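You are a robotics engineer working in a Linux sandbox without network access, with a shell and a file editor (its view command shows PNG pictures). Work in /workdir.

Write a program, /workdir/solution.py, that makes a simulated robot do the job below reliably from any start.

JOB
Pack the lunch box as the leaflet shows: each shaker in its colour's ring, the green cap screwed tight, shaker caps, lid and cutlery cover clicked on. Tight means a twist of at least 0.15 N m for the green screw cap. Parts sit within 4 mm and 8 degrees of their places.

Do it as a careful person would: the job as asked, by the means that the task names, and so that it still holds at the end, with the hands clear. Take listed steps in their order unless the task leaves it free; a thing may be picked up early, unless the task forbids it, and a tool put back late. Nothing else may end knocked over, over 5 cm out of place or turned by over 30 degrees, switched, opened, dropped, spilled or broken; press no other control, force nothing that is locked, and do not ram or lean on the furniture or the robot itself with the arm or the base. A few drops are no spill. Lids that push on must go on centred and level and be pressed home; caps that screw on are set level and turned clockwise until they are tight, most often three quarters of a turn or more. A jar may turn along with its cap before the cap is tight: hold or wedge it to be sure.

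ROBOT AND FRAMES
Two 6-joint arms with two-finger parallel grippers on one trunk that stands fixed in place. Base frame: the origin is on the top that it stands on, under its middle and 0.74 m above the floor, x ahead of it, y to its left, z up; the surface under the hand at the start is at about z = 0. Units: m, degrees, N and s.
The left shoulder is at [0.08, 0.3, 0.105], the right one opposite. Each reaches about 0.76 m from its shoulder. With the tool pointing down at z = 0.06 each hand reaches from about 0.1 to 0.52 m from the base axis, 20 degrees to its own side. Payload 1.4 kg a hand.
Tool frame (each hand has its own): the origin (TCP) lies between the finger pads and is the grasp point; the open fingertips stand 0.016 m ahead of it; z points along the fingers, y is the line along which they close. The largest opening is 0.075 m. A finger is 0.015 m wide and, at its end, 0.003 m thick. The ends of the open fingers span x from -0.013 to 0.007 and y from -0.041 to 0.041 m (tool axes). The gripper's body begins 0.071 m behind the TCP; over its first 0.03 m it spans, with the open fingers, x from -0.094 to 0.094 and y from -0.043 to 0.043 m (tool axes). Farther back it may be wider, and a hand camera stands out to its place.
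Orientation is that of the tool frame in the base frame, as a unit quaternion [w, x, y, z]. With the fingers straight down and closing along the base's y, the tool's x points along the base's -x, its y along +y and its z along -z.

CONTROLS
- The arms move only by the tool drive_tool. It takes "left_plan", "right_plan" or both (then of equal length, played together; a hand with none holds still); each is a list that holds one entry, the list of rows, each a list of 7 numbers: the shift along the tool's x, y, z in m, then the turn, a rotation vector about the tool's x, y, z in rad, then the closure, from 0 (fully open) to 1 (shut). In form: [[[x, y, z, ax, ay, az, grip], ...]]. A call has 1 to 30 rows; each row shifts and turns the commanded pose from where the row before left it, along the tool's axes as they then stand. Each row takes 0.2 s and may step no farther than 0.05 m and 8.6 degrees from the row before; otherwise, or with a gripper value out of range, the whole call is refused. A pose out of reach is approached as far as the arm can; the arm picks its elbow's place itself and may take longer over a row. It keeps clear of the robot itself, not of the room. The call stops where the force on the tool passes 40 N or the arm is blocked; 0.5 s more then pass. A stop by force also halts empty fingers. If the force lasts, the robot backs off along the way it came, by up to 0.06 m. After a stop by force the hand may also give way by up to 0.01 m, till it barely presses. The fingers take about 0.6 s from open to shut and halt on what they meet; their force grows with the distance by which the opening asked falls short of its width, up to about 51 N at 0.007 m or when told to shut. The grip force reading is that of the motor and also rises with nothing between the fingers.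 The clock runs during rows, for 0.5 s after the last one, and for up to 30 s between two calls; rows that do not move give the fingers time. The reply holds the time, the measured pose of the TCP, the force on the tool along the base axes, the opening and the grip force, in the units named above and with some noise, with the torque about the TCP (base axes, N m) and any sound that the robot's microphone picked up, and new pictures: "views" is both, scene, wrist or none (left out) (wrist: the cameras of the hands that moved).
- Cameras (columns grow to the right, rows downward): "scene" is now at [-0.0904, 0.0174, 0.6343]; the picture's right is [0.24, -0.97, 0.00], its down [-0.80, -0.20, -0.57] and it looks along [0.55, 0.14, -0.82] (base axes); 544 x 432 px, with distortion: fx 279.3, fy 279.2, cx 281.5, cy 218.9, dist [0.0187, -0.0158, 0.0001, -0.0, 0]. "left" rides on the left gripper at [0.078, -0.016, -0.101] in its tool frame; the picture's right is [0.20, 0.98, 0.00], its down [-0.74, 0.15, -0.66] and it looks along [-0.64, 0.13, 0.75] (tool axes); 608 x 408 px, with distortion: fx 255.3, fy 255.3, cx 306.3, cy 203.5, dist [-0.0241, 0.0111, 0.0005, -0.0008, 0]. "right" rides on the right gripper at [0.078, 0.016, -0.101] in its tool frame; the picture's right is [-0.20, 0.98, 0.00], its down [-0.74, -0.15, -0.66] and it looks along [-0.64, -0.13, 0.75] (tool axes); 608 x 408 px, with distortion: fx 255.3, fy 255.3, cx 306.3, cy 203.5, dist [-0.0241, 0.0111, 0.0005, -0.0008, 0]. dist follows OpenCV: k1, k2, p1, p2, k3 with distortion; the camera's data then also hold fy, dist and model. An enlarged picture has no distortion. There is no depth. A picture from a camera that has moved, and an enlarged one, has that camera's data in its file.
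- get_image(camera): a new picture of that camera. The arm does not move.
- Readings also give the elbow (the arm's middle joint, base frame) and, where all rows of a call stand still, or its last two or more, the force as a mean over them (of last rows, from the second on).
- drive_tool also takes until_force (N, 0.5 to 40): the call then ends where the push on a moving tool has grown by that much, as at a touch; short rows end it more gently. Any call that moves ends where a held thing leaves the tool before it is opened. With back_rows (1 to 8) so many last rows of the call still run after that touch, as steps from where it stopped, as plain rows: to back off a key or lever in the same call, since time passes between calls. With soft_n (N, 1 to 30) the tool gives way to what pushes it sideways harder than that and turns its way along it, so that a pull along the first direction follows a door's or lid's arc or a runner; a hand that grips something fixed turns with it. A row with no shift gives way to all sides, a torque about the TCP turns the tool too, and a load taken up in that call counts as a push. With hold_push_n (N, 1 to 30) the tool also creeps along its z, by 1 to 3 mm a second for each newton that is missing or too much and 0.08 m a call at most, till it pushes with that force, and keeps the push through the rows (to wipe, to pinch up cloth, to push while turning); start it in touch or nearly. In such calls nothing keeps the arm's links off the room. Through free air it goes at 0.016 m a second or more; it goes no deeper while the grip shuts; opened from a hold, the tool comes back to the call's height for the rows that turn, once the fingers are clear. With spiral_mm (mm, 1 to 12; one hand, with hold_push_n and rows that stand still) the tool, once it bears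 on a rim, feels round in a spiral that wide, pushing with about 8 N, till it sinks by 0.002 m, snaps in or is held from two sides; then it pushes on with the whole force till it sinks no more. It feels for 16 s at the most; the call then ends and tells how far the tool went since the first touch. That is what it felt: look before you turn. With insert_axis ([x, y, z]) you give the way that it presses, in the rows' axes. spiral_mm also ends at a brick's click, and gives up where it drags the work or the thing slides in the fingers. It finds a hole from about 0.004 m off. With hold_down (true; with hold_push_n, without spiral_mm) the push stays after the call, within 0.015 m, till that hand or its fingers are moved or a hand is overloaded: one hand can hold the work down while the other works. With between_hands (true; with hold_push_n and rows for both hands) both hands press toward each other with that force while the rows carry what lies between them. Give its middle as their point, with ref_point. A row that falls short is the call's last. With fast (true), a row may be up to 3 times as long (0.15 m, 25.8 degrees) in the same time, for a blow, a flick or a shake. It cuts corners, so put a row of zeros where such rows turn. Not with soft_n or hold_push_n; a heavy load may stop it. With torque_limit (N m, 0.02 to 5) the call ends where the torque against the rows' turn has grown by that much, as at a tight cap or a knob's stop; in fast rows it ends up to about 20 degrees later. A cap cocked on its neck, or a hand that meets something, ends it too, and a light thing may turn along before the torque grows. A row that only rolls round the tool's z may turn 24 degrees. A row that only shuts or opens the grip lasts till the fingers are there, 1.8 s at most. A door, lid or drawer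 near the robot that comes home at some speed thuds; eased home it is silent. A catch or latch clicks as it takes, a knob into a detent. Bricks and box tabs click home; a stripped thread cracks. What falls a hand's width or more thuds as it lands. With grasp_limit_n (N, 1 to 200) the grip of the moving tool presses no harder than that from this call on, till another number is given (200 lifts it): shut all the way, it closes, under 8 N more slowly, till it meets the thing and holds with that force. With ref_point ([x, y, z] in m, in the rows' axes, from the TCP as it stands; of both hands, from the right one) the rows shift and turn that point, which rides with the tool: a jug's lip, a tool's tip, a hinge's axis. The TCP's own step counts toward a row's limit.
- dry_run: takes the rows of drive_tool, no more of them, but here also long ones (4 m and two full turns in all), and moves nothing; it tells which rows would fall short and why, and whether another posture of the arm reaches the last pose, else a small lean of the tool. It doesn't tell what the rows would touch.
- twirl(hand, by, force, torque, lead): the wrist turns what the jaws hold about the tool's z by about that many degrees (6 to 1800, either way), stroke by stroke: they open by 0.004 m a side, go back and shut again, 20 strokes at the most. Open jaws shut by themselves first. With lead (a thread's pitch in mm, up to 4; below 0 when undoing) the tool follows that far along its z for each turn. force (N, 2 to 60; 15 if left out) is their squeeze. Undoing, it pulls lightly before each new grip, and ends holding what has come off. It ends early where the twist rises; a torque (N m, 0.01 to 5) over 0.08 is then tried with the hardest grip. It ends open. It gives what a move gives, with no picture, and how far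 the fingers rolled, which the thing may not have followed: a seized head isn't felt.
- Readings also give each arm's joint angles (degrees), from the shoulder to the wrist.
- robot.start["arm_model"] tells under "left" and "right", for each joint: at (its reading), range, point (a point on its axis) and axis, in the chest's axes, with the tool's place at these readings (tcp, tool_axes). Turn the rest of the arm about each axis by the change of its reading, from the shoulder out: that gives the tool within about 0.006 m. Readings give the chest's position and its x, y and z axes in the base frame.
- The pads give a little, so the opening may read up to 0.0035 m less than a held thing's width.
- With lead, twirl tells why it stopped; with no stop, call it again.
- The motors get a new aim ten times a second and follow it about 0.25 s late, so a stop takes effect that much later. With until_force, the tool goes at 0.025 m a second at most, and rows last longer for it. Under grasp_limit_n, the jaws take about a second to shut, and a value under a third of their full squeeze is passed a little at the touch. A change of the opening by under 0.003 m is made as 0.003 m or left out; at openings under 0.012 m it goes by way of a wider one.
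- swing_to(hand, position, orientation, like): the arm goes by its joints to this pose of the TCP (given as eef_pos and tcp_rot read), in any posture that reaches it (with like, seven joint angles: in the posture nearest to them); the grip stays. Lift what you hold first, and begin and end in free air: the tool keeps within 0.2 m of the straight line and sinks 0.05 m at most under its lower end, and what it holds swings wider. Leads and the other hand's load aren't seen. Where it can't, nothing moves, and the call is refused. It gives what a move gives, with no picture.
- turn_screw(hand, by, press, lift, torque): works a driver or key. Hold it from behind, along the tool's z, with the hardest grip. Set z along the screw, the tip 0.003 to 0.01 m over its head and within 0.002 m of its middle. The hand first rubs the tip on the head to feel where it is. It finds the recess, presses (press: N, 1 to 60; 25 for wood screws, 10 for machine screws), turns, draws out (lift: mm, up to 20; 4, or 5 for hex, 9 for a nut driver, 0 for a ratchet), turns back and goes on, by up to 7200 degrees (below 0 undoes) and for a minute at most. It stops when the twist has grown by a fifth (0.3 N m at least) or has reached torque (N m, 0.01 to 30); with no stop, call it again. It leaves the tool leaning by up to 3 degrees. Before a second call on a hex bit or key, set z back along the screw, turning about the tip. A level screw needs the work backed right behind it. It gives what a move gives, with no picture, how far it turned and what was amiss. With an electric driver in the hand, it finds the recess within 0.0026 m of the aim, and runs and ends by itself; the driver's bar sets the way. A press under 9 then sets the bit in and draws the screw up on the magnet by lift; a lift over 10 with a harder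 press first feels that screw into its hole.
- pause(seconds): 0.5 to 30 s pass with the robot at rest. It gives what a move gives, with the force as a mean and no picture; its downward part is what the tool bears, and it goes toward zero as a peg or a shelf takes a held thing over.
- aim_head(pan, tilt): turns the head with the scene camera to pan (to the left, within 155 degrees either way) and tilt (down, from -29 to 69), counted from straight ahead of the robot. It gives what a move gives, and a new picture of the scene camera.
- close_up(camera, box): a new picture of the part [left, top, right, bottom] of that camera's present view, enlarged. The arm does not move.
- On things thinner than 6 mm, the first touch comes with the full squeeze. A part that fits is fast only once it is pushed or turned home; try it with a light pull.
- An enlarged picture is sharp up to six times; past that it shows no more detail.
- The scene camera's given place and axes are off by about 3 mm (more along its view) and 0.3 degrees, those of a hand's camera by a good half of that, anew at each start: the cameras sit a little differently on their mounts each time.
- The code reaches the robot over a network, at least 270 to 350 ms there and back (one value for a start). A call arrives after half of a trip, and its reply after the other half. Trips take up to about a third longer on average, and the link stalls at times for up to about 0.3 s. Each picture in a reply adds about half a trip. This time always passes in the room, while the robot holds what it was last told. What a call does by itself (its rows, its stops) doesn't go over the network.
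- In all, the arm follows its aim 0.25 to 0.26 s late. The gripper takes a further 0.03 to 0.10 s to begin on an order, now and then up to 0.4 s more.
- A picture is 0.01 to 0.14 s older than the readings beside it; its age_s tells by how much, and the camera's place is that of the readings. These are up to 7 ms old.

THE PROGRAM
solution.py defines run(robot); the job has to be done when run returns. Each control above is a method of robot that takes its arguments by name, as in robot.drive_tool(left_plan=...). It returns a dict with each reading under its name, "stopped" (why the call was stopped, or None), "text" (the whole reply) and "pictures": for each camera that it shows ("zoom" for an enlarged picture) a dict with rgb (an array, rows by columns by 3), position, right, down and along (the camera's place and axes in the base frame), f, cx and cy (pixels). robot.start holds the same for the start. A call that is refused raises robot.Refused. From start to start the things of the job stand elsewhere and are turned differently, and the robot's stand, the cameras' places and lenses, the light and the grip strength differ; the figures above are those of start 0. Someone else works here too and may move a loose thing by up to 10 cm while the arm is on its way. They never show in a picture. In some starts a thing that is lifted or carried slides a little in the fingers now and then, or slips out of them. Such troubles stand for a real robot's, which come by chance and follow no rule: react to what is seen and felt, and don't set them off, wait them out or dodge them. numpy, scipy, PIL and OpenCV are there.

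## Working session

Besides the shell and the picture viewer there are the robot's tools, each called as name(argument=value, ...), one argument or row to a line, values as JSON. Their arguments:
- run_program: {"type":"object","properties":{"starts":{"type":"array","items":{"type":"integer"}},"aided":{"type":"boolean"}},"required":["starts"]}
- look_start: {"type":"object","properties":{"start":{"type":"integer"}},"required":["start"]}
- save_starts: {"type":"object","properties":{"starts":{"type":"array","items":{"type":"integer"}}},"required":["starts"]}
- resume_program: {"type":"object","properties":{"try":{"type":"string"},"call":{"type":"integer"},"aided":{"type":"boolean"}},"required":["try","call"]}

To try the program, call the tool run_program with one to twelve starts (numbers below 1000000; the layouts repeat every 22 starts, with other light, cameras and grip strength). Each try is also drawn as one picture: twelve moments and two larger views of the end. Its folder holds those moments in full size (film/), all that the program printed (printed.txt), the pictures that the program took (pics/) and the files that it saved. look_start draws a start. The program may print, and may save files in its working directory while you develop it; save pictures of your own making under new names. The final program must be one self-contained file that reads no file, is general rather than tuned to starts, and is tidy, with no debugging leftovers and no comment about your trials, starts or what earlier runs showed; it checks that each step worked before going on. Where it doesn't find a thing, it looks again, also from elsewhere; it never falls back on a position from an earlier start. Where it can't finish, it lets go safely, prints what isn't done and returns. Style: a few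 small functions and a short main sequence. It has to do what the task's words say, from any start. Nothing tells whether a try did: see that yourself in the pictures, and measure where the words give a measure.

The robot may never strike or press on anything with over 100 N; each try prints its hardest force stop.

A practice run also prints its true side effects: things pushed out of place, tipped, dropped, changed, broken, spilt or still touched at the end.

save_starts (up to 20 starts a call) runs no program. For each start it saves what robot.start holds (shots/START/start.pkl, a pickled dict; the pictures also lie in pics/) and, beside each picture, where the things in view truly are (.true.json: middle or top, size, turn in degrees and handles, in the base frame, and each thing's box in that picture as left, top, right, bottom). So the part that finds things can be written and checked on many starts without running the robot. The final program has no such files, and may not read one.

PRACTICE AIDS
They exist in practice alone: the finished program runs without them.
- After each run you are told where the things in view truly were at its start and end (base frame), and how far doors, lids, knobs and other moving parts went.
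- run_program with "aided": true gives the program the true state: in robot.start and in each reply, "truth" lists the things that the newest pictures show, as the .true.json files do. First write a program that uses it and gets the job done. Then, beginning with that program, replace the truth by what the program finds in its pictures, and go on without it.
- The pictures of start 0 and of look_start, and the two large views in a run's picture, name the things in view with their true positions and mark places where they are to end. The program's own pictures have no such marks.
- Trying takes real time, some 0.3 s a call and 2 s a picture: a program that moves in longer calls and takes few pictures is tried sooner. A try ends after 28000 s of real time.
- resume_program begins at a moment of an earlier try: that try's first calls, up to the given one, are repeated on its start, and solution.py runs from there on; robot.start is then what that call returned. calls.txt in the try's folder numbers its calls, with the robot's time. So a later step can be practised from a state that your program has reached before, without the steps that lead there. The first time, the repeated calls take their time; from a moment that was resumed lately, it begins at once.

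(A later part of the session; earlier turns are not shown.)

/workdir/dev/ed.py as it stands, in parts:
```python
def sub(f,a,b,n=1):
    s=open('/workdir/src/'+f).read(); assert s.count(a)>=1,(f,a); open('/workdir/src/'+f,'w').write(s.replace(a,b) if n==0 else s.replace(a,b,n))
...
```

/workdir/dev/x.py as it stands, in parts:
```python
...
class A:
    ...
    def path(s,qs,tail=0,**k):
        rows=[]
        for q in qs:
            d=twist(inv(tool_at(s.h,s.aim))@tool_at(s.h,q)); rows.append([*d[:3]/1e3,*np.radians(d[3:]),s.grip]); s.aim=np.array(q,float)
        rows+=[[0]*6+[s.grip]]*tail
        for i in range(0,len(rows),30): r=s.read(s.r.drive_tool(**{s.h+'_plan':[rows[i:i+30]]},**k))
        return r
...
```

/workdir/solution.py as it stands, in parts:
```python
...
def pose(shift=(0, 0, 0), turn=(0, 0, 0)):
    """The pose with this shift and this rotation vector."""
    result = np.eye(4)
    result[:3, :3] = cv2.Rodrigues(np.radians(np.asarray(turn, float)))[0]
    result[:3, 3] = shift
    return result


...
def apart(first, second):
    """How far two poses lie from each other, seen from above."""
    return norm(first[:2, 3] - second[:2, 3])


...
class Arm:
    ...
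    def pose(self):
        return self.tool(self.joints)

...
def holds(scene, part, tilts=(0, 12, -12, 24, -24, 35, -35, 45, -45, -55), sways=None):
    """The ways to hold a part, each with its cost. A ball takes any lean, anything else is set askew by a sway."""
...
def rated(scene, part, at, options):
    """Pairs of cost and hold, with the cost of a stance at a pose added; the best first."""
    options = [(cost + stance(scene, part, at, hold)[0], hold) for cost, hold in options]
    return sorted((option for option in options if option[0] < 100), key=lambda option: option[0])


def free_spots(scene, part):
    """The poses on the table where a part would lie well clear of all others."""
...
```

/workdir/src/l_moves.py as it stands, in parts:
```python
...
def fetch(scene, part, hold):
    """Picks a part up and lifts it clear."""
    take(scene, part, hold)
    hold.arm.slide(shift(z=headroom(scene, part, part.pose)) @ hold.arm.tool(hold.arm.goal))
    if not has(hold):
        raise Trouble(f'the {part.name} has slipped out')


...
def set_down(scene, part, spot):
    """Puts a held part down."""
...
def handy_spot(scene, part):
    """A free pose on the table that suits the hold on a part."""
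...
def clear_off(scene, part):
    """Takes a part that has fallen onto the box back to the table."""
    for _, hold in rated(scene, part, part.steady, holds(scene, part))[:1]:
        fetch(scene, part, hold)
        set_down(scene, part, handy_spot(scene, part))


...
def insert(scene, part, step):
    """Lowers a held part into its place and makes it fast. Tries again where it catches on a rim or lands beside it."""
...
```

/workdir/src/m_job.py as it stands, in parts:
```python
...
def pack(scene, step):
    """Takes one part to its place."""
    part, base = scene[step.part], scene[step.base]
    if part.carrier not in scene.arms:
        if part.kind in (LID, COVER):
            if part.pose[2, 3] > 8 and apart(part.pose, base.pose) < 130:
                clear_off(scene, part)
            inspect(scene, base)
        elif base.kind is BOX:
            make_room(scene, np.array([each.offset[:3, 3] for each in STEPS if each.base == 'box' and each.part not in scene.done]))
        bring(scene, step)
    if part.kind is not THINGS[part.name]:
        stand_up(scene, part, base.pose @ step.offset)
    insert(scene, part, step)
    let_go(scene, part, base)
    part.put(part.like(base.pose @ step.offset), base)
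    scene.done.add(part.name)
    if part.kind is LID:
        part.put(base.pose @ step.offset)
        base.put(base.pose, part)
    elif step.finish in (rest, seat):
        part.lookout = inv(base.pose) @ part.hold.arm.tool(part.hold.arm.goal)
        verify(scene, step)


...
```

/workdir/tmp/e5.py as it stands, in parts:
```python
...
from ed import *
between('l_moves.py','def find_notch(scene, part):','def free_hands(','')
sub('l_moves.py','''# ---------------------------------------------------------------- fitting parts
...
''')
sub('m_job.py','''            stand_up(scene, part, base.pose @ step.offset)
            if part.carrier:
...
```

```bash
cd /workdir; for s in 3 9; do echo == $s; grep -n -E "INJECT|LIES|fallen|Trouble|grasp cover|draw|---|propped" runs/055_start$s/log.txt | cut -c1-200 | head -50; done; grep -n "COVER" src/c_parts.py; ls runs/055_start3 runs/055_start3/pics | head -20
```

```text
== 3
14:--- lid # 106
24:INJECT lid 0.37 [204. 618.  75.   0.  -0. -24.]
25:  LIES []
27:Trouble: opened on purpose
28:--- lid # 137
29:  fallen lid 0.94 934 [-35.5  31.5  16.6 -13.9  -2.1  -2.1]
31:draw 12.732000255241786 [-88.   3. 107.  45.  89.   2.] [ 65. 648. 102.] [-27. -70.]
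38:  propped lid 0.19 0.46 429 [ -9.3 -15.6  76.  -30.2 -10.2  -0.1]
41:Trouble: the lid is not where it was
42:--- lid # 164
43:  fallen lid 0.97 915 [ -6.   86.9 -28.1  -0.6   0.3   5.5]
68:--- cover # 212
81:  grasp cover [-0.4 -0.2 -0.6 -0.3 -0.2 -0.2] opening 11.0 12 52.7
82:INJECT cover 0.56 [218. 611. 144. -15.  31.  29.]
83:  LIES []
85:Trouble: opened on purpose
86:--- cover # 247
87:  fallen cover 0.74 376 [-15.3  54.1  52.4  -3.9   5.1  -4.1]
88:  fallen cover 0.94 348 [26.9 83.9  8.6  0.9  0.2 -7.9]
97:  grasp cover [ 1.   1.1  0.2 -0.2  0.  -0. ] opening 0.0 50 39.5
99:Trouble: the fingers missed the cover
100:--- cover # 280
109:  grasp cover [-0.2  0.2 -0.2 -0.  -0.3 -0.2] opening 0.0 50 39.7
111:Trouble: the fingers missed the cover
112:--- cover # 309
121:  grasp cover [ 0.9  0.5  0.3  0.1 -0.   0. ] opening 0.0 50 38.7
123:Trouble: the fingers missed the cover
124:--- cover # 340
133:  grasp cover [ 1.1  0.8 -0.3 -0.1  0.1  0.1] opening 0.0 12 39.3
135:Trouble: the fingers missed the cover
136:--- cover # 369
145:  grasp cover [ 0.3 -0.2 -0.5  0.1 -0.2  0.2] opening 0.0 50 28.5
147:Trouble: the fingers missed the cover
148:--- cover # 397
158:  grasp cover [ 0.2 -0.1 -0.3  0.1 -0.   0.1] opening 0.0 12 40.4
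160:Trouble: the fingers missed the cover
161:--- cover # 426
170:  grasp cover [-0.6  0.3 -0.5  0.  -0.3 -0.2] opening 0.0 50 40.8
172:Trouble: the fingers missed the cover
173:--- cover # 454
182:  grasp cover [ 0.  -0.1 -0.4  0.1  0.2  0.1] opening 0.0 12 41.3
== 9
8:--- lid # 87
18:INJECT lid 0.73 [317. 334.  70.  -0.  -1. -54.]
19:  LIES []
21:Trouble: opened on purpose
22:--- lid # 120
23:  fallen lid 0.94 1021 [-10.9  17.1  33.3 -12.8  -7.8  17.9]
51:--- cover # 204
60:  grasp cover [ 0.6  0.4  0.6 -0.2 -0.1 -0.1] opening 49.1 50 46.5
61:INJECT cover 0.73 [369. 322. 123.  -0.  -0. -81.]
62:  LIES []
64:Trouble: opened on purpose
65:--- cover # 236
66:  fallen cover 0.77 155 [  9.2   2.   38.1 -26.3  11.3   4.8]
67:  fallen cover 0.88 208 [ -74.5  136.    43.9  -16.3  -63.2 -157.9]
69:draw 3.779978418358963 [-14.  23.  81.  53.  90.  -0.] [478. 408. 113.] [-75.   7.]
74:  propped cover 0.05 0.9 169 [ 30.9  38.5  59.7  28.6 -11.9   6.3]
76:draw -1.8480591120694316 [-15.  33.  48.  76.  90.  -0.] [499. 422. 188.] [-106.  -30.]
80:  propped cover 0.35 0.93 243 [-30.9 -55.2 -14.8 -13.3   5.9  -1.8]
82:draw 3.668421346576651 [-14.  27.  72.  58.  90.  -0.] [495. 419. 124.] [-75.   6.]
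87:  propped cover 0.3 0.82 374 [  1.1 -19.    8.2 -33.3  -0.7  25.6]
89:draw 3.41591165459387 [-14.  29.  74.  54.  90.  -0.] [502. 420. 104.] [-110.    9.]
93:  propped cover 0.53 0.83 401 [ -2.   -4.2   3.4 -15.4  -2.3   6. ]
100:  propped cover 0.63 0.87 310 [  0.8  -3.9  -8.2 -14.4 -10.7   8.2]
108:  propped cover 0.58 0.9 251 [  0.2  -9.9 -17.2 -27.5  11.9  -3.6]
111:Trouble: the left hand cannot get there with the cover
112:--- cover # 273
119:  grasp cover [-4.1  0.9  0.5 -0.5 -1.4  0.3] opening 0.0 50 1.0
121:Trouble: the fingers missed the cover
122:--- cover # 300
128:  propped cover 0.48 0.73 329 [ -0.8  -0.8  -5.1  47.3  -1.  -14.6]
131:Trouble: the cover is not where it was
132:--- cover # 314
133:  fallen cover 0.93 298 [  9.3  -4.3  -3.3  -2.8   0.  -16.5]
142:  grasp cover [ 0.1  0.2  1.7  0.  -0.2 -0.3] opening 0.0 50 31.5
144:Trouble: the fingers missed the cover
145:--- cover # 345
154:  grasp cover [-0.5 -0.2 -0.3  0.1 -0.  -0.1] opening 0.0 12 19.1
156:Trouble: the fingers missed the cover
157:--- cover # 376
166:  grasp cover [ 1.7  0.7  1.3 -0.3  0.3 -0. ] opening 0.0 50 10.3
168:Trouble: the fingers missed the cover
169:--- cover # 405
177:  propped cover 0.81 0.81 350 [-0.8  0.4  0.5  1.5 -1.9  0.6]
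181:  propped cover 0.83 0.84 358 [-1.   0.4  0.5  2.2 -2.1  0.7]
184:  grasp cover [ 1.1  0.5  0.2 -0.1  0.4 -0.2] opening 0.0 50 22.1
186:Trouble: the fingers missed the cover
187:--- cover # 434
196:  grasp cover [ 0.6  0.2 -0.4 -0.1 -0.   0.2] opening 0.0 50 32.2
198:Trouble: the fingers missed the cover
199:--- cover # 463
96:COVER = Kind([Solid('white', block(157, 62.6, 0, 9)), Solid('white', block(48.5, 11.4, 9, 20))], 180, 5,
119:THINGS = {'leaflet': LEAFLET, 'box': BOX, 'lid': LID, 'cover': COVER, 'rack': RACK, 'long divider': LONG_DIVIDER,
runs/055_start3:
calls.txt
ck_calibrated.pkl
ck_lid.pkl
film
film.png
fits
kept.pkl
lags.pkl
log.pkl
log.txt
pics
printed.txt
solution.py

runs/055_start3/pics:
000_left.json
000_left.png
000_right.json
000_right.png
```

```bash
cd /workdir; ls runs/055_start3/pics | grep png | tail -22 | tr '\n' ' '; echo; ls runs/055_start9/pics | grep png | tail -12| tr '\n' ' '; cat dev/pp.py; sed -n 60,135p src/c_parts.py
```

```text
396_left.png 398_left.png 415_scene.png 416_zoom.png 423_left.png 425_left.png 427_left.png 445_scene.png 446_zoom.png 453_left.png 455_left.png 457_left.png 474_scene.png 475_zoom.png 482_left.png 484_left.png 486_left.png 504_scene.png 505_zoom.png 512_left.png 514_left.png 516_left.png 
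456_zoom.png 463_left.png 465_left.png 467_left.png 485_scene.png 486_zoom.png 493_left.png 495_left.png 497_left.png 515_scene.png 516_zoom.png 524_left.png """pp.py RUN_startN cols scale pic...: montage of saved pictures by number."""
import sys,glob,os; sys.path.insert(0,'/workdir/dev')
from mont import mont
fs=[glob.glob('/workdir/runs/%s/pics/%03d_*.png'%(sys.argv[1],int(n)))[0] for n in sys.argv[4:]]
import cv2
ims=[cv2.imread(f)[:,:,::-1] for f in fs]
ims=[cv2.resize(i,None,fx=min(608/i.shape[1],440/i.shape[0]),fy=min(608/i.shape[1],440/i.shape[0]),interpolation=cv2.INTER_AREA) for i in ims]
mont(ims,'/workdir/tmp/a.png',int(sys.argv[2]),float(sys.argv[3]),[os.path.basename(f)[:-4] for f in fs])

def shaker(colour):
    solids = [Solid(colour, drum(10, 0, 35.5)), Solid('steel', lathe([(8.1, 35.5), (8.1, 40.5), (7, 42.7)]))]
    return Kind(solids, 0, 2.5, 2, holds=[(0, 0, 0, 20)], pads=(19, 35), force=25)


def shaker_cap(colour):
    body = Solid(colour, lathe([(11.9, 0), (11.9, 11.2), (7, 12)]))
    return Kind([body], 0, 2.5, merit=0.57, holds=[(0, 0, 0, 23.8)], pads=(1.5, 11))


def cutlery(colour, head):
    solids = [Solid(colour, rounded(93, 10.2, 0, 8, 2.8, -21)), Solid(colour, head)]
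    return Kind(solids, 360, 3, 2, merit=0.52, foot=12, holds=[(0, -5, 0, 10), (180, 5, 0, 10)], pads=(2, 8), force=25)


def divider(length, notch, place):
    """It is held toward one end, so that the hand's camera sees that end. Lying flat it is held by its edges."""
    shape = np.r_[block(length, 3, 2, 34), block(length - 4, 3, 0, 36)], block(4, 3, notch, notch + 18)
    kind = Kind([Solid('white', *shape)], 180, 5, foot=6, holds=[(0, place, 0, 3)], pads=(18, 36))
    kind.toppled = shift(0, 18, 1.5) @ turn(x=90)
    kind.on_side = Kind([Solid('white', *(carried(kind.toppled, points) for points in shape))], 180, 4,
                        holds=[(0, -along, 0, 35) for along in (42, 56, 90) if along < length / 2], pads=(-1.5, 3), force=25)
    return kind


FLOOR, ROW = 3.6, 35.75
POT_X, SALT_X, PEPPER_X, SEATS_X = 28.6, 66.6, 95.3, (88.7, 22.9, 55.8)
BOX = Kind([Solid('teal', block(226, 146, 0, 42), block(220, 140, FLOOR, 42)),
            *ring('white', 10.75, SALT_X), *ring('black', 10.75, PEPPER_X), *ring('teal', 20.75, POT_X),
            *slot(0, 110), *slot(90, 70), *slot(180, 110), *slot(270, 70),
            *(Solid('teal', drum(11, FLOOR, 5.5, x, -ROW), drum(8, FLOOR, 5.5, x, -ROW)) for x in SEATS_X)], 360, 9,
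           holds=[(angle, 25, across, 3) for angle, across in ((0, 71.5), (0, -71.5), (180, 71.5), (180, -71.5))], pads=(26, 42))
LID = Kind([Solid('teal', block(233.5, 153.5, 0, 25)),
            Solid('teal', np.r_[block(149.5, 55.5, 25, 35.8), block(145.3, 51.3, 38, 38)], block(144.5, 50.5, 25, 38)),
            Solid('teal', block(144.5, 2.6, 25, 34.3))], 180, 9, holds=[(0, 0, 0, 55.5)], pads=(27, 38))
COVER = Kind([Solid('white', block(157, 62.6, 0, 9)), Solid('white', block(48.5, 11.4, 9, 20))], 180, 5,
             holds=[(0, 0, 0, 12), (90, 0, 0, 50)], pads=(10.5, 20))
LONG_DIVIDER, SHORT_DIVIDER = divider(219, 18, -55), divider(139, 0, -24)
ICE_PACK = Kind([Solid('blue', rounded(92, 46, 0, 36, 5.7))], 180, 5, holds=[(0, 0, 0, 46)], pads=(19, 33), force=25)
FRITTATA = Kind([Solid('yellow', rounded(42.6, 42.6, 0, 30, 2.7))], 90, 4, holds=[(0, 0, 0, 43)], pads=(13, 28), force=3)
TOMATO = Kind([Solid('tomato', globe(12.3) + (0, 0, 12))], 0, 2.5, holds=[(0, 0, 0, 24)], pads=(8.5, 18), force=3)
POT = Kind([Solid('amber', drum(20, 0, 34)), Solid('white', lathe([(17.2, 34), (17.2, 42.7), (16, 44)]), drum(14, 34, 44))],
           0, 2.5, 2, holds=[(0, 0, 0, 40)], pads=(18, 34), force=15)
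SALT, PEPPER, WHITE_CAP, BLACK_CAP = shaker('white'), shaker('black'), shaker_cap('white'), shaker_cap('black')
GREEN_CAP = Kind([Solid('green', lathe([(21.2, 0), (21.2, 11.9), (18.5, 15.5)]))], 0, 3, holds=[(0, 0, 0, 43)], pads=(1.5, 12))
SPOON = cutlery('green', lathe([(6, 0.2), (10, 8)]) * (2.24, 1, 1) + (46, 0, 0))
FORK = cutlery('orange', np.r_[block(31.5, 20, 2.5, 5.5, 51.75), block(1, 9, 2.5, 5.5, 25.5)])
CUTLERY = (SPOON, FORK)

LEAFLET = Kind([Solid('teal', carried(turn(y=30), block(0.6, 94.5, 13, 75, -0.3, -150))),
                Solid('white', [(x, y, z) for x, z in ((0, 0), (151, 262), (186, 0)) for y in (-213, 213)])], 360, 8)
BOARD = Kind([Solid('walnut', block(240, 226, 0, 10)), Solid('yellow', block(214, 200, 10, 40))], 180, 9, merit=0.2)
TRAY = Kind([Solid('slate', block(146, 62, 0, 6))], 180, 6)
DISH = Kind([Solid('white', block(163, 46, 0, 6))], 180, 5)
RACK = Kind([Solid('oak', block(100, 15, 0, 19, 0, y)) for y in (-31, -13, 13, 31)], 180, 5)
REST = Kind([Solid('oak', block(10, 86, 0, 12, x)) for x in (-42, 42)], 180, 5)
RACKED = Kind([Solid('white', block(219, 3, 6, 42, 0, 22)), Solid('white', block(139, 3, 6, 42, 0, -22)), *RACK.solids], 360, 5, 2)

THINGS = {'leaflet': LEAFLET, 'box': BOX, 'lid': LID, 'cover': COVER, 'rack': RACK, 'long divider': LONG_DIVIDER,
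          'short divider': SHORT_DIVIDER, 'board': BOARD, 'tray': TRAY, 'dish': DISH, 'ice pack': ICE_PACK,
          'pot': POT, 'frittata 1': FRITTATA, 'frittata 2': FRITTATA, 'tomato 1': TOMATO, 'tomato 2': TOMATO,
          'tomato 3': TOMATO, 'salt shaker': SALT, 'pepper shaker': PEPPER, 'green cap': GREEN_CAP, 'white cap': WHITE_CAP,
          'black cap': BLACK_CAP, 'spoon': SPOON, 'fork': FORK, 'rest': REST}
```

```bash
cd /workdir; python3 dev/pp.py 055_start3 2 1 514 516; cp tmp/a.png tmp/b.png; python3 dev/pp.py 055_start9 2 1 495 497; python3 -c "
import cv2,numpy as np
a=cv2.imread('tmp/a.png');b=cv2.imread('tmp/b.png');cv2.imwrite('tmp/a.png',np.vstack([b,a]))"
```

```text
(no output)
```

View /workdir/tmp/a.png

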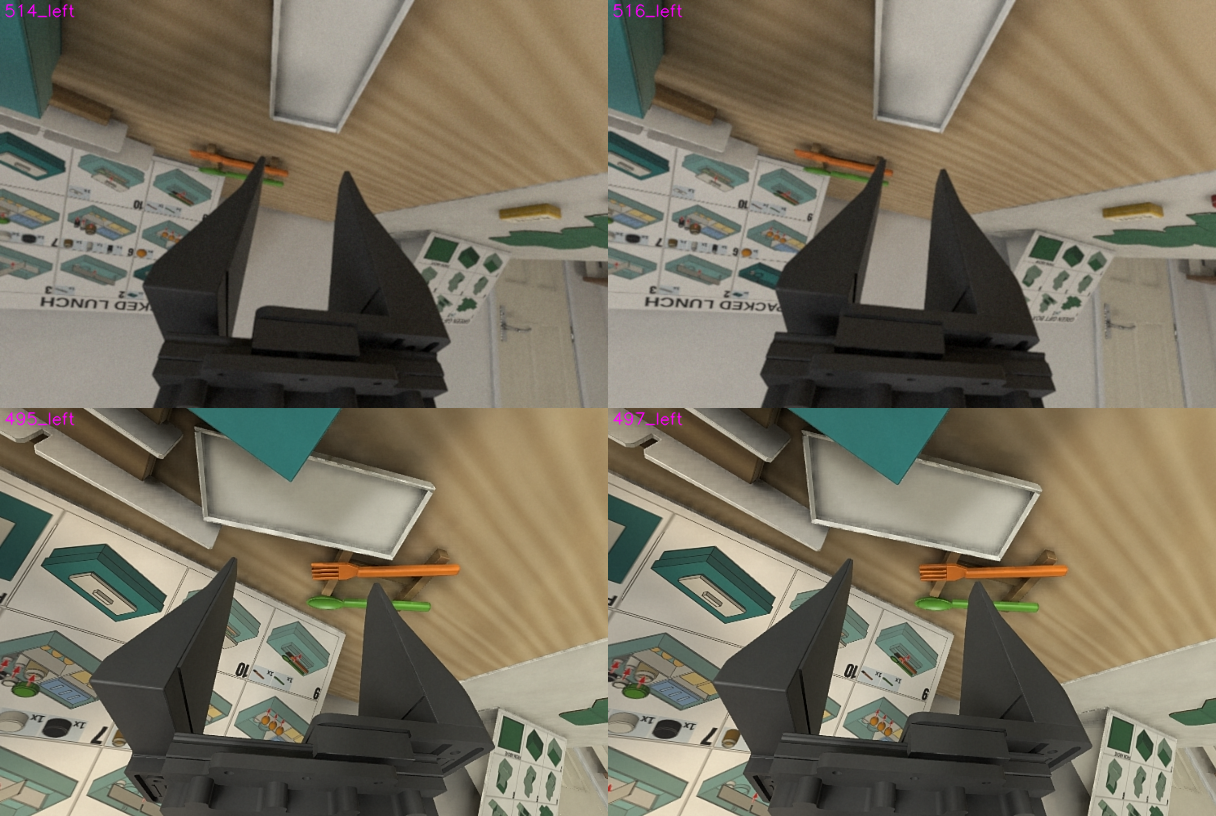

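```bash
cd /workdir; grep -n -E "INJECT|LIES|fallen|Trouble|grasp |draw|---|propped" runs/055_start20/log.txt | cut -c1-200 | head -30; grep -n "class Part" -A75 src/h_scene.py
```

```text
9:--- lid # 130
11:draw 0.8188135308625348 [-81.  25.  85.  42.  91.  -1.] [130. 739.  75.] [-83. -72.]
24:  grasp lid [ 0.6 -0.3 -1.  -0.3  0.1 -0.3] opening 55.5 55.5 47.9
25:INJECT lid 0.55 [211. 640.  64.   0.   0.  12.]
26:  LIES []
28:Trouble: opened on purpose
29:--- lid # 173
30:  fallen lid 0.97 934 [-19.7  34.4  26.4 -14.6  -4.3  -1.8]
35:  grasp lid [ 0.2  1.3 -0.4 -0.2 -0.1 -0.1] opening 55.6 55.5 47.3
37:Trouble: there is no room to put the lid down
38:--- lid # 200
45:Trouble: the lid is not where it was
46:--- lid # 213
47:  fallen lid 0.96 937 [ 0.4  7.1 -3.6 14.2  5.   0.7]
50:  propped lid 0.83 0.85 961 [ 0.3 -0.2  0.  -0.1  0.  -0.1]
53:  grasp lid [-0.6  0.5 -0.3  0.2 -0.2 -0.1] opening 55.6 55.5 49.0
55:Trouble: there is no room to put the lid down
56:--- lid # 238
63:Trouble: the lid is not where it was
64:--- lid # 251
65:  fallen lid 0.96 936 [-0.8  2.4 -4.  14.1  5.3  1.8]
70:  grasp lid [ 0.1 -0.7 -0.7 -0.1  0.   0.1] opening 55.6 55.5 47.0
72:Trouble: there is no room to put the lid down
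73:--- lid # 276
80:Trouble: the lid is not where it was
81:--- lid # 289
82:  fallen lid 0.96 936 [-3.9 -1.9 -7.8 13.8  5.8  1.7]
84:  propped lid 0.83 0.85 962 [ 3.   7.8  6.6  0.2 -1.2  0.7]
88:  grasp lid [-0.3  0.  -0.4  0.2 -0.1  0.1] opening 55.6 55.5 48.4
90:Trouble: there is no room to put the lid down
6:class Part:
7-    """A thing in the room. It rides on its carrier, a part or an arm, if it has one.
8-
9-    `doubt` is how far off its place may be. One that is `adrift` has been lost and may lie on anything; `ghosts` are
10-    the places where it was looked for in vain. `shade` is its brightness, between black and white till it is seen from near."""
11-
12-    def __init__(self, name, kind):
13-        self.name, self.kind, self.carrier, self.offset = name, kind, None, shift(z=kind.foot)
14-        self.found, self.adrift, self.doubt, self.shade, self.ghosts, self.pulls = False, False, 7.0, -0.6, [], []
15-        self.period, self.hold, self.origin, self.lookout, self.failures = kind.period, None, None, None, []
16-
17-    @property
18-    def root(self):
19-        return self.carrier.root if isinstance(self.carrier, Part) else self
20-
21-    @property
22-    def known(self):
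23-        return self.root.found
24-
25-    @property
26-    def pose(self):
27-        return self.offset if self.carrier is None else self.carrier.pose @ self.offset
28-
29-    @property
30-    def fallen(self):
31-        return lean(self.pose) > 60
32-
33-    @property
34-    def footing(self):
35-        """The level pose under it."""
36-        return level(self.pose, self.pose[2, 3] - self.kind.toppled[2, 3] * self.fallen)
37-
38-    @property
39-    def steady(self):
40-        """Its pose to plan a grip for: level unless it clearly leans, with the same place for the fingers."""
41-        lift = shift(z=np.mean(self.kind.pads))
42-        return self.pose if lean(self.pose) > 6 else level(self.pose @ lift) @ inv(lift)
43-
44-    @property
45-    def body(self):
46-        return self.kind.solids, self.pose
47-
48-    @property
49-    def hem(self):
50-        return carried(self.pose, self.kind.hem)
51-
52-    def put(self, at, carrier=None):
53-        self.found, self.carrier, self.offset = True, carrier, at if carrier is None else inv(carrier.pose) @ at
54-
55-    def lay(self, flat):
56-        """Counts a divider as a thing that lies flat, or as one that stands."""
57-        upright = THINGS[self.name]
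58-        if upright.thin and flat == self.kind.thin:
59-            frame = turn(z=180 * (self.pose[2, 1] < 0)) @ inv(upright.toppled) if flat else upright.toppled
60-            self.kind, self.offset = upright.on_side if flat else upright, self.offset @ frame
61-
62-    def lose(self, z=None):
63-        self.lay(False)
64-        self.put(level(self.footing, max(self.footing[2, 3], 0) if z is None else z))
65-        self.found, self.adrift, self.doubt = False, True, 7.0
66-
67-    def like(self, at):
68-        """Of the poses that look the same as this one, the one nearest to the part's present heading."""
69-        off = heading(at[:, 0]) - heading(self.pose[:, 0])
70-        return at @ turn(z=(wrapped(off, self.period) if self.period else 0) - off)
71-
72-
73-class Scene:
74-    """The robot and what it knows of the things round it."""
75-
76-    def __init__(self, robot):
77-        self.robot = robot
78-        self.arms = [Arm(robot, hand) for hand in SIDE]
79-        self.parts = {name: Part(name, kind) for name, kind in THINGS.items()}
80-        self.done, self.borders = set(), None
81-
```

```bash
cd /workdir; grep -h "Trouble" runs/0[34][0-9]_start*/printed.txt runs/05[013]_start*/printed.txt 2>/dev/null | grep -i -E "left the|slip" | sort | uniq -c | sort -rn | head; for f in runs/0[2-5][0-9]_start*/log.txt; do awk -v f=$f '/^---/{step=$0} /Trouble:.*(left the|slipped)/{print f, step, $0}' $f; done | cut -c1-150 | tail -50
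```

```text
      2 Trouble: the cover has slipped in the fingers
      1 Trouble: the right arm was stopped: stopped in row 6 (right hand): the held thing left the tool; the commanded pose is now the measured one
      1 Trouble: the right arm was stopped: stopped in row 4 (right hand): the held thing left the tool; the commanded pose is now the measured one
      1 Trouble: the left arm was stopped: stopped in row 8 (left hand): the held thing left the tool; the commanded pose is now the measured one
      1 Trouble: the left arm was stopped: stopped in row 5 (left hand): the held thing left the tool; the commanded pose is now the measured one
      1 Trouble: the left arm was stopped: stopped in row 11 (left hand): the held thing left the tool; the commanded pose is now the measured one
      1 Trouble: the black cap has slipped in the fingers
runs/027_start101/log.txt --- ice pack # 582 Trouble: the ice pack has slipped out
runs/027_start36/log.txt --- cover # 639 Trouble: the cover has slipped in the fingers
runs/028_start70/log.txt --- frittata 2 # 171 Trouble: the right arm was stopped: stopped in row 9 (right hand): the held thing left the tool; the com
runs/028_start71/log.txt --- lid # 602 Trouble: the left arm was stopped: stopped in row 6 (left hand): the held thing left the tool; the commanded po
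runs/028_start76/log.txt --- frittata 1 # 192 Trouble: the frittata 1 has slipped out
runs/031_start100/log.txt --- frittata 2 # 228 Trouble: the left arm was stopped: stopped in row 5 (left hand): the held thing left the tool; the comm
runs/033_start112/log.txt --- ice pack # 276 Trouble: the left arm was stopped: stopped in row 7 (left hand): the held thing left the tool; the comman
runs/033_start112/log.txt --- pot # 524 Trouble: the left arm was stopped: stopped in row 8 (left hand): the held thing left the tool; the commanded p
runs/033_start114/log.txt --- long divider # 86 Trouble: the right arm was stopped: stopped in row 7 (right hand): the held thing left the tool; the c
runs/033_start123/log.txt --- lid # 651 Trouble: the left arm was stopped: stopped in row 8 (left hand): the held thing left the tool; the commanded p
runs/033_start123/log.txt --- cover # 944 Trouble: the left arm was stopped: stopped in row 6 (left hand): the held thing left the tool; the commanded
runs/033_start129/log.txt --- lid # 670 Trouble: the left arm was stopped: stopped in row 9 (left hand): the held thing left the tool; the commanded p
runs/034_start112/log.txt --- pot # 597 Trouble: the left arm was stopped: stopped in row 8 (left hand): the held thing left the tool; the commanded p
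runs/035_start139/log.txt --- frittata 2 # 179 Trouble: the frittata 2 has slipped in the fingers
runs/035_start146/log.txt --- frittata 1 # 164 Trouble: the frittata 1 has slipped out
runs/035_start149/log.txt --- frittata 2 # 217 Trouble: the left arm was stopped: stopped in row 12 (left hand): the held thing left the tool; the com
runs/038_start168/log.txt --- long divider # 246 Trouble: the left arm was stopped: stopped in row 9 (left hand): the held thing left the tool; the co
runs/038_start170/log.txt --- lid # 640 Trouble: the left arm was stopped: stopped in row 15 (left hand): the held thing left the tool; the commanded 
runs/038_start171/log.txt --- frittata 2 # 225 Trouble: the left arm was stopped: stopped in row 7 (left hand): the held thing left the tool; the comm
runs/038_start180/log.txt --- cover # 774 Trouble: the left arm was stopped: stopped in row 4 (left hand): the held thing left the tool; the commanded
runs/039_start186/log.txt --- lid # 689 Trouble: the left arm was stopped: stopped in row 6 (left hand): the held thing left the tool; the commanded p
runs/039_start186/log.txt --- lid # 720 Trouble: the left arm was stopped: stopped in row 7 (left hand): the held thing left the tool; the commanded p
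runs/039_start190/log.txt --- pot # 441 Trouble: the left arm was stopped: stopped in row 14 (left hand): the held thing left the tool; the commanded 
runs/039_start192/log.txt --- lid # 642 Trouble: the left arm was stopped: stopped in row 10 (left hand): the held thing left the tool; the commanded 
runs/043_start203/log.txt --- lid # 740 Trouble: the left arm was stopped: stopped in row 6 (left hand): the held thing left the tool; the commanded p
runs/044_start213/log.txt --- cover # 800 Trouble: the left arm was stopped: stopped in row 6 (left hand): the held thing left the tool; the commanded
runs/044_start220/log.txt --- ice pack # 259 Trouble: the left arm was stopped: stopped in row 6 (left hand): the held thing left the tool; the comman
runs/044_start220/log.txt --- cover # 889 Trouble: the left arm was stopped: stopped in row 7 (left hand): the held thing left the tool; the commanded
runs/046_start226/log.txt --- salt shaker # 399 Trouble: the left arm was stopped: stopped in row 11 (left hand): the held thing left the tool; the co
runs/046_start42/log.txt --- cover # 956 Trouble: the left arm was stopped: stopped in row 5 (left hand): the held thing left the tool; the commanded 
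runs/046_start43/log.txt --- ice pack # 308 Trouble: the left arm was stopped: stopped in row 9 (left hand): the held thing left the tool; the command
runs/046_start65/log.txt --- long divider # 476 Trouble: the left arm was stopped: stopped in row 6 (left hand): the held thing left the tool; the com
runs/047_start130/log.txt --- cover # 910 Trouble: the cover has slipped in the fingers
runs/047_start152/log.txt --- cover # 908 Trouble: the cover has slipped in the fingers
runs/047_start152/log.txt --- cover # 979 Trouble: the cover has slipped in the fingers
runs/047_start196/log.txt --- cover # 930 Trouble: the cover has slipped in the fingers
runs/048_start245/log.txt --- fork # 798 Trouble: the fork has slipped in the fingers
runs/048_start254/log.txt --- pot # 449 Trouble: the left arm was stopped: stopped in row 7 (left hand): the held thing left the tool; the commanded p
runs/054_start0/log.txt --- lid # 216 Trouble: the left arm was stopped: stopped in row 5 (left hand): the held thing left the tool; the commanded pos
runs/054_start0/log.txt --- lid # 247 Trouble: the left arm was stopped: stopped in row 6 (left hand): the held thing left the tool; the commanded pos
```

```bash
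cd /workdir; python3 - <<'E'
import sys; sys.path.insert(0,'dev')
from ed import sub
sub('l_moves.py','''    """Takes a part that has fallen onto the box back to the table."""
    for _, hold in rated(scene, part, part.steady, holds(scene, part))[:1]:
        fetch(scene, part, hold)
        set_down(scene, part, handy_spot(scene, part))
''','''    """Takes a part that has fallen onto the box back to the table: to a free spot, or else to where it came from."""
    origin = part.origin
    for _, hold in rated(scene, part, part.steady, holds(scene, part))[:1]:
        fetch(scene, part, hold)
        part.origin = origin
        set_down(scene, part, handy_spot(scene, part) if len(free_spots(scene, part)) else origin)
''')
sub('m_job.py','''            if part.pose[2, 3] > 8 and apart(part.pose, base.pose) < 130:''','''            if part.origin is not None and part.pose[2, 3] > 8 and apart(part.pose, base.pose) < 130:''')
E
cat dev/ed.py; cat dev/build.py | head -40; cp dev/inject.py solution.py
```

```text
def sub(f,a,b,n=1):
    s=open('/workdir/src/'+f).read(); assert s.count(a)>=1,(f,a); open('/workdir/src/'+f,'w').write(s.replace(a,b) if n==0 else s.replace(a,b,n))
def between(f,a,b,new):
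    s=open('/workdir/src/'+f).read(); i=s.index(a); j=s.index(b,i) if b else len(s); open('/workdir/src/'+f,'w').write(s[:i]+new+s[j:])
"""Joins src into one self-contained solution.py without the development notes."""
import glob,re,sys
parts=[]
for f in sorted(glob.glob('/workdir/src/*.py')):
    parts.append(''.join(l for l in open(f) if not re.match(r'\s*(note\(|scene\.robot\.(keep|mark)\()',l)).strip('\n'))
s='\n\n\n'.join(parts)+'\n'; compile(s,'solution.py','exec')
assert not re.search(r'note\(|robot\.(last|n\b|keep|mark)|open\(',s)
open(sys.argv[1] if len(sys.argv)>1 else '/workdir/solution.py','w').write(s); print(len(s.splitlines()),'lines')
```

run_program(
  starts=[20,14],
  aided=true,
)

```text
start 20: the program ran to its end; ended at 1175 s after 480 calls; force stops 0; side effects: none; picture: runs/056_start20/film.png
truly, at the start (base frame, m): lunch box middle [0.253, 0.581, 0.021], turned -160.0 degrees; long divider middle [0.485, 0.44, 0.024], turned -94.0 degrees; short divider middle [0.441, 0.443, 0.024], turned -94.0 degrees; ice pack middle [0.291, 0.218, 0.018], turned 177.0 degrees; frittata square middle [0.569, 0.203, 0.015], turned -160.0 degrees; frittata square middle [0.157, 0.219, 0.015], turned -65.0 degrees; orange tomato middle [0.329, 0.375, 0.012], turned -101.0 degrees; orange tomato middle [0.509, 0.138, 0.018], turned 83.0 degrees; orange tomato middle [0.398, 0.05, 0.012], turned -51.0 degrees; dressing pot middle [0.288, 0.093, 0.022], turned 121.0 degrees; salt shaker middle [0.096, 0.421, 0.022], turned -27.0 degrees; pepper shaker middle [0.384, 0.326, 0.022], turned -154.0 degrees; travel fork middle [0.426, 0.695, 0.016], turned -97.0 degrees; travel spoon middle [0.479, 0.689, 0.016], turned -97.0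 degrees; green screw cap middle [0.564, 0.089, 0.008], turned 98.0 degrees; white shaker cap middle [0.163, 0.442, 0.006], turned 108.0 degrees
truly, at the end (base frame, m): lunch box middle [0.253, 0.581, 0.021], turned -160.0 degrees; long divider middle [0.485, 0.44, 0.024], turned -94.0 degrees; short divider middle [0.441, 0.443, 0.024], turned -94.0 degrees; ice pack middle [0.291, 0.218, 0.018], turned 177.0 degrees; frittata square middle [0.569, 0.203, 0.015], turned -160.0 degrees; frittata square middle [0.157, 0.219, 0.015], turned -65.0 degrees; orange tomato middle [0.329, 0.375, 0.012], turned -101.0 degrees; orange tomato middle [0.509, 0.138, 0.018], turned 83.0 degrees; orange tomato middle [0.398, 0.05, 0.012], turned -51.0 degrees; dressing pot middle [0.288, 0.093, 0.022], turned 121.0 degrees; pepper shaker middle [0.384, 0.326, 0.022], turned -154.0 degrees; travel fork middle [0.426, 0.695, 0.016], turned -97.0 degrees; travel spoon middle [0.479, 0.689, 0.016], turned -97.0 degrees; green screw cap middle [0.564, 0.089, 0.008], turned 98.0 degrees; white shaker cap middle [0.163, 0.442, 0.006], turned 108.0 degrees; black shaker cap middle [0.277, 0.412, 0.006], turned 109.0 degrees
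~~~~~~~~~~^^^^^^^^^^^^^^^^^^^^^^^^^^^^^^^^^^^^^^^^^^^^^^^^
  File "/workdir/src/g_arm.py", line 124, in follow
    self.regain()
    ~~~~~~~~~~~^^
  File "/workdir/src/g_arm.py", line 78, in regain
    self.read(self.robot.swing_to(hand=self.hand, position=list(tool[:3, 3] / 1000), orientation=list(orientation)))
              ~~~~~~~~~~~~~~~~~~~^^^^^^^^^^^^^^^^^^^^^^^^^^^^^^^^^^^^^^^^^^^^^^^^^^^^^^^^^^^^^^^^^^^^^^^^^^^^^^^^^^
  File "/workdir/dev/harness.py", line 26, in f
    if s.n>s.cap: raise KeyboardInterrupt('cap')
                  ^^^^^^^^^^^^^^^^^^^^^^^^^^^^^^
KeyboardInterrupt: cap

calls 481 t 1175.3 cpu 73 MB 524

start 14: the program ran to its end; ended at 972 s after 400 calls; force stops 0; side effects: none; picture: runs/056_start14/film.png
truly, at the start (base frame, m): lunch box middle [0.251, 0.389, 0.021], turned -170.0 degrees; long divider middle [0.476, 0.361, 0.024], turned -92.0 degrees; short divider middle [0.432, 0.363, 0.024], turned -92.0 degrees; ice pack middle [0.244, 0.103, 0.018], turned -14.0 degrees; frittata square middle [0.161, 0.193, 0.015], turned -117.0 degrees; frittata square middle [0.422, 0.028, 0.019], turned 175.0 degrees; orange tomato middle [0.584, 0.02, 0.012], turned 90.0 degrees; orange tomato middle [0.291, -0.035, 0.012], turned 178.0 degrees; orange tomato middle [0.442, 0.134, 0.012], turned 8.0 degrees; dressing pot middle [0.075, 0.143, 0.022], turned -81.0 degrees; salt shaker middle [0.251, 0.027, 0.022], turned 155.0 degrees; pepper shaker middle [0.501, -0.02, 0.022], turned 151.0 degrees; travel fork middle [0.395, 0.579, 0.016], turned -98.0 degrees; travel spoon middle [0.448, 0.572, 0.016], turned -98.0 degrees; green screw cap middle [0.343, 0.241, 0.008], turned 146.0 degrees; white shaker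 cap middle [0.255, 0.206, 0.006], turned -10.0 degrees
truly, at the end (base frame, m): lunch box middle [0.267, 0.402, 0.021], turned 131.0 degrees; long divider middle [0.476, 0.361, 0.024], turned -92.0 degrees; short divider middle [0.432, 0.363, 0.024], turned -92.0 degrees; ice pack middle [0.244, 0.103, 0.018], turned -14.0 degrees; frittata square middle [0.161, 0.193, 0.015], turned -117.0 degrees; frittata square middle [0.422, 0.028, 0.019], turned 175.0 degrees; orange tomato middle [0.584, 0.02, 0.012], turned 90.0 degrees; orange tomato middle [0.291, -0.035, 0.012], turned 178.0 degrees; orange tomato middle [0.442, 0.134, 0.012], turned 8.0 degrees; dressing pot middle [0.075, 0.143, 0.022], turned -81.0 degrees; salt shaker middle [0.251, 0.027, 0.022], turned 155.0 degrees; pepper shaker middle [0.501, -0.02, 0.022], turned 151.0 degrees; travel fork middle [0.399, 0.584, 0.016], turned -94.0 degrees; travel spoon middle [0.448, 0.572, 0.016], turned -98.0 degrees; green screw cap middle [0.343, 0.241, 0.008], turned 146.0 degrees; white shaker cap middle [0.255, 0.206, 0.006], turned -10.0 degrees
calls 400 t 971.7 cpu 61 MB 323
```

```bash
cd /workdir; cp tmp/solution_053.py solution.py; for s in 20 14; do echo == $s; grep -n -E "INJECT|LIES|fallen|Trouble|grasp |draw|---|propped|packed|Not done" runs/056_start$s/log.txt | cut -c1-170 | head -44; done
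```

```text
== 20
32:--- lid # 197
34:draw 0.7718596251058711 [-82.  25.  85.  43.  91.  -1.] [130. 740.  75.] [-83. -72.]
47:  grasp lid [-0.3  0.5 -1.2 -0.3  0.1 -0.2] opening 55.5 55.5 48.6
48:INJECT lid 0.55 [212. 640.  65.   0.  -0.  12.]
49:  LIES []
51:Trouble: opened on purpose
52:--- lid # 240
53:  fallen lid 0.96 938 [-19.6  29.2  28.  -14.5  -4.5  -2.9]
58:  grasp lid [ 0.1  0.5 -0.8  0.  -0.  -0.1] opening 55.6 55.5 48.1
69:  grasp lid [ 0.1 -0.   0.5 -0.2  0.1 -0.2] opening 55.5 55.5 48.3
84:--- cover # 329
86:draw -1.6459051331744172 [-61.  54.  56.  22.  87.  86.] [426. 847.  55.] [-89. -65.]
94:draw -0.2931417351295291 [-52.  63.  33.  46.  94. -87.] [415. 839.  56.] [-60. -45.]
100:draw -2.072864913129327 [-65.  57.  40.  56.  88.  85.] [362. 813.  58.] [-104.  -37.]
111:  grasp cover [ 2.3  0.3  1.8 -0.1  0.  -0. ] opening 10.9 12 41.8
123:  grasp cover [ 0.1  0.9  1.  -0.1 -0.  -0.2] opening 49.2 50 48.7
124:INJECT cover 0.48 [211. 607.  92.  -1.   0.  22.]
125:  LIES []
127:Trouble: opened on purpose
128:--- cover # 418
129:  fallen cover 0.7 169 [31.5 -4.1 55.9 21.1 -1.8 -3.7]
130:  fallen cover 0.93 348 [-60.9 116.3  17.5   1.    0.7  10.8]
139:  grasp cover [ 0.4 -0.1 -0.2 -0.2  0.1  0.1] opening 0.0 12 11.3
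141:Trouble: the fingers missed the cover
142:--- cover # 452
151:  grasp cover [ 0.7  0.   0.5 -0.1  0.1 -0.2] opening 0.0 12 26.7
153:Trouble: the fingers missed the cover
154:--- cover # 480
== 14
13:  grasp box [-0.3 -0.  -0.6 -0.1  0.1 -0.3] opening 2.7 3 58.8
14:--- lid # 104
23:  grasp lid [ 1.1  0.   1.3 -0.2  0.1  0.1] opening 55.4 55.5 47.1
24:INJECT lid 0.96 [265. 405.  67.   0.  -0. -49.]
25:  LIES []
27:Trouble: opened on purpose
28:--- lid # 134
29:  fallen lid 0.96 1025 [ 0.3  0.3 30.2 -0.5  0.2 -0.3]
34:  grasp lid [ 0.6 -0.4 -0.4 -0.2 -0.1 -0.2] opening 55.4 55.5 47.1
45:  grasp lid [ 0.2  0.5 -1.1 -0.2 -0.1 -0.1] opening 55.4 55.5 47.3
58:--- cover # 218
70:  grasp cover [-6.8 -1.5 -2.6  0.6 -1.1 -0.1] opening 29.4 12 0.0
72:Trouble: the fingers missed the cover
73:--- cover # 248
76:draw 13.739423741928405 [-41.  49.  58.  35.  90.  85.] [550. 672.  59.] [-43. -13.]
89:  grasp cover [ 0.4  0.7 -0.8  0.3  0.2 -0. ] opening 10.9 12 41.0
90:INJECT cover 0.78 [277. 434. 161.  -1.   7. -40.]
91:  LIES []
93:Trouble: opened on purpose
94:--- cover # 294
95:  fallen cover 0.53 226 [-15.   32.5  51.6  15.8  -6.1  -9.4]
96:  fallen cover 0.56 59 [ 36.5  -7.1  78.9 -35.3 -20.    5.1]
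105:  propped cover 0.75 0.75 336 [0.  0.  0.2 0.7 0.3 0.2]
109:  propped cover 0.75 0.76 333 [ 0.1 -0.2  0.5  0.3  0.4  0.3]
112:  grasp cover [ 0.   0.2 -0.  -0.1 -0.   0.1] opening 48.9 50 46.6
124:The lunch box is packed.
```

```bash
cd /workdir; sed -n '/^def meeting/,/^# ------.*/p' src/l_moves.py | head -110; ls runs/056_start20/pics | grep left.png | tail -3
```

```text
def meeting(scene, part, options):
    """Where a held part can best pass to the other hand: one of some holds for that hand, and the part's pose."""
    giver, held, found = part.carrier, inv(part.offset), []
    for rank, hold in enumerate(options):
        points, margins = hand_points(hold.arm.hand, hold.gape)
        gap = clearance(carried(shift(z=500) @ hold.grasp, points)[None], margins, hand_bodies(shift(z=500) @ held, giver.opening))[0]
        up, across = -(held + hold.grasp)[:3, 2], (held - hold.grasp)[:3, 2] * SIDE[hold.arm.hand]
        axes = Rotation.align_vectors([(0, 0, 1), (0, 1, 0)], [up, across])[0].as_rotvec(degrees=True)
        for x, veer, pitch, roll in product((190, 240, 290), range(-45, 46, 15), range(-30, 31, 15), (-12, 12)):
            at = pose((x, 0, 180), (0, 0, veer)) @ pose(turn=(roll, pitch, 0)) @ pose(turn=axes) @ shift(*-(held + hold.grasp)[:3, 3] / 2)
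            spare = min(gap - 4, *(ease(scene, arm, at @ tool @ shift(z=back), 40)
                                   for arm, tool in ((giver, held), (hold.arm, hold.grasp)) for back in (0, -80)))
            found += [(min(spare, 14) - (abs(pitch) + abs(veer)) / 20 - rank, hold, at)] * bool(spare > 2)
    if not found:
        raise Trouble(f'the hands cannot meet with the {part.name}')
    note('  meeting', round(max(option[0] for option in found)), len(found))
    return max(found, key=lambda option: option[0])[1:]


def pass_over(scene, part, options):
    """Passes a held part to the other hand. Each hand comes along its fingers from its own side."""
    hold, at = meeting(scene, part, options)
    giver, taker, back = part.carrier, hold.arm, shift(z=-80)
    offer, tool = at @ inv(part.offset), at @ hold.grasp
    travel(scene, giver, offer @ back)
    taker.closure = 1 - hold.gape / WIDEST
    taker.land(tool @ back, np.inf, route(scene, taker, taker.solve(tool @ back)), 10 * tool[:3, 2])
    giver.slide(offer)
    taker.land(tool @ shift(z=-40), 1.5, (), 10 * tool[:3, 2])
    view = taker.look()
    view.screens += hand_bodies(giver.pose, giver.opening)
    fit = refit(scene, part, view, (4, 4, 4, 2, 2, 2), 12)
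    note('  offered', round(fit.score, 2), twist(inv(part.pose) @ fit.pose).round(1), twist(inv(at) @ part.pose).round(1))
    tool = (fit.pose if fit.score > 0.6 else part.pose) @ hold.grasp
    taker.slide(tool, 3)
    taker.grip(0, 50)
    note('  taken', twist(inv(tool) @ taker.pose).round(1), taker.opening, taker.clench, giver.opening)
    if not has(hold):
        taker.grip(hold.gape)
        taker.slide(tool @ back)
        raise Trouble(f'the {taker.hand} hand missed the {part.name}')
    giver.grip(giver.opening + 16)
    attach(scene, part, hold, tool)
    giver.slide(offer @ back)
    taker.slide(tool @ back)


def stand_up(scene, part, target):
    """Passes it from hand to hand, first by its end if need be, till one that can get to its target has it from the top."""
    part.lay(False)
    gives = [hold for _, hold in rated(scene, part, target, holds(scene, part))]
    part.lay(True)
    taker, frame = other_arm(scene, part.carrier), THINGS[part.name].toppled
    if all(hold.arm is not taker for hold in gives[:6]):
        end = -np.sign(inv(part.offset)[0, 3])
        grasp = frame @ pose((end * (part.kind.half - 5), 0, 18), (0, 0, 90 + 90 * end)) @ turn(y=90)
        pass_over(scene, part, [Hold(taker, grasp, 3, 28, 0, 0)])
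    frame = frame @ turn(z=180 * (inv(part.offset)[0, 3] < 0))
    gives = [hold for hold in gives if hold.arm is not part.carrier][:4]
    pass_over(scene, part, [hold._replace(grasp=frame @ hold.grasp, gape=28) for hold in gives])
    part.hold = next(hold for hold in gives if hold.tilt == part.hold.tilt)
    part.kind, part.offset = THINGS[part.name], part.offset @ frame
    sight_along(scene, part)
    regrip(scene, part)


# ---------------------------------------------------------------- fitting parts
511_left.png
513_left.png
515_left.png
```

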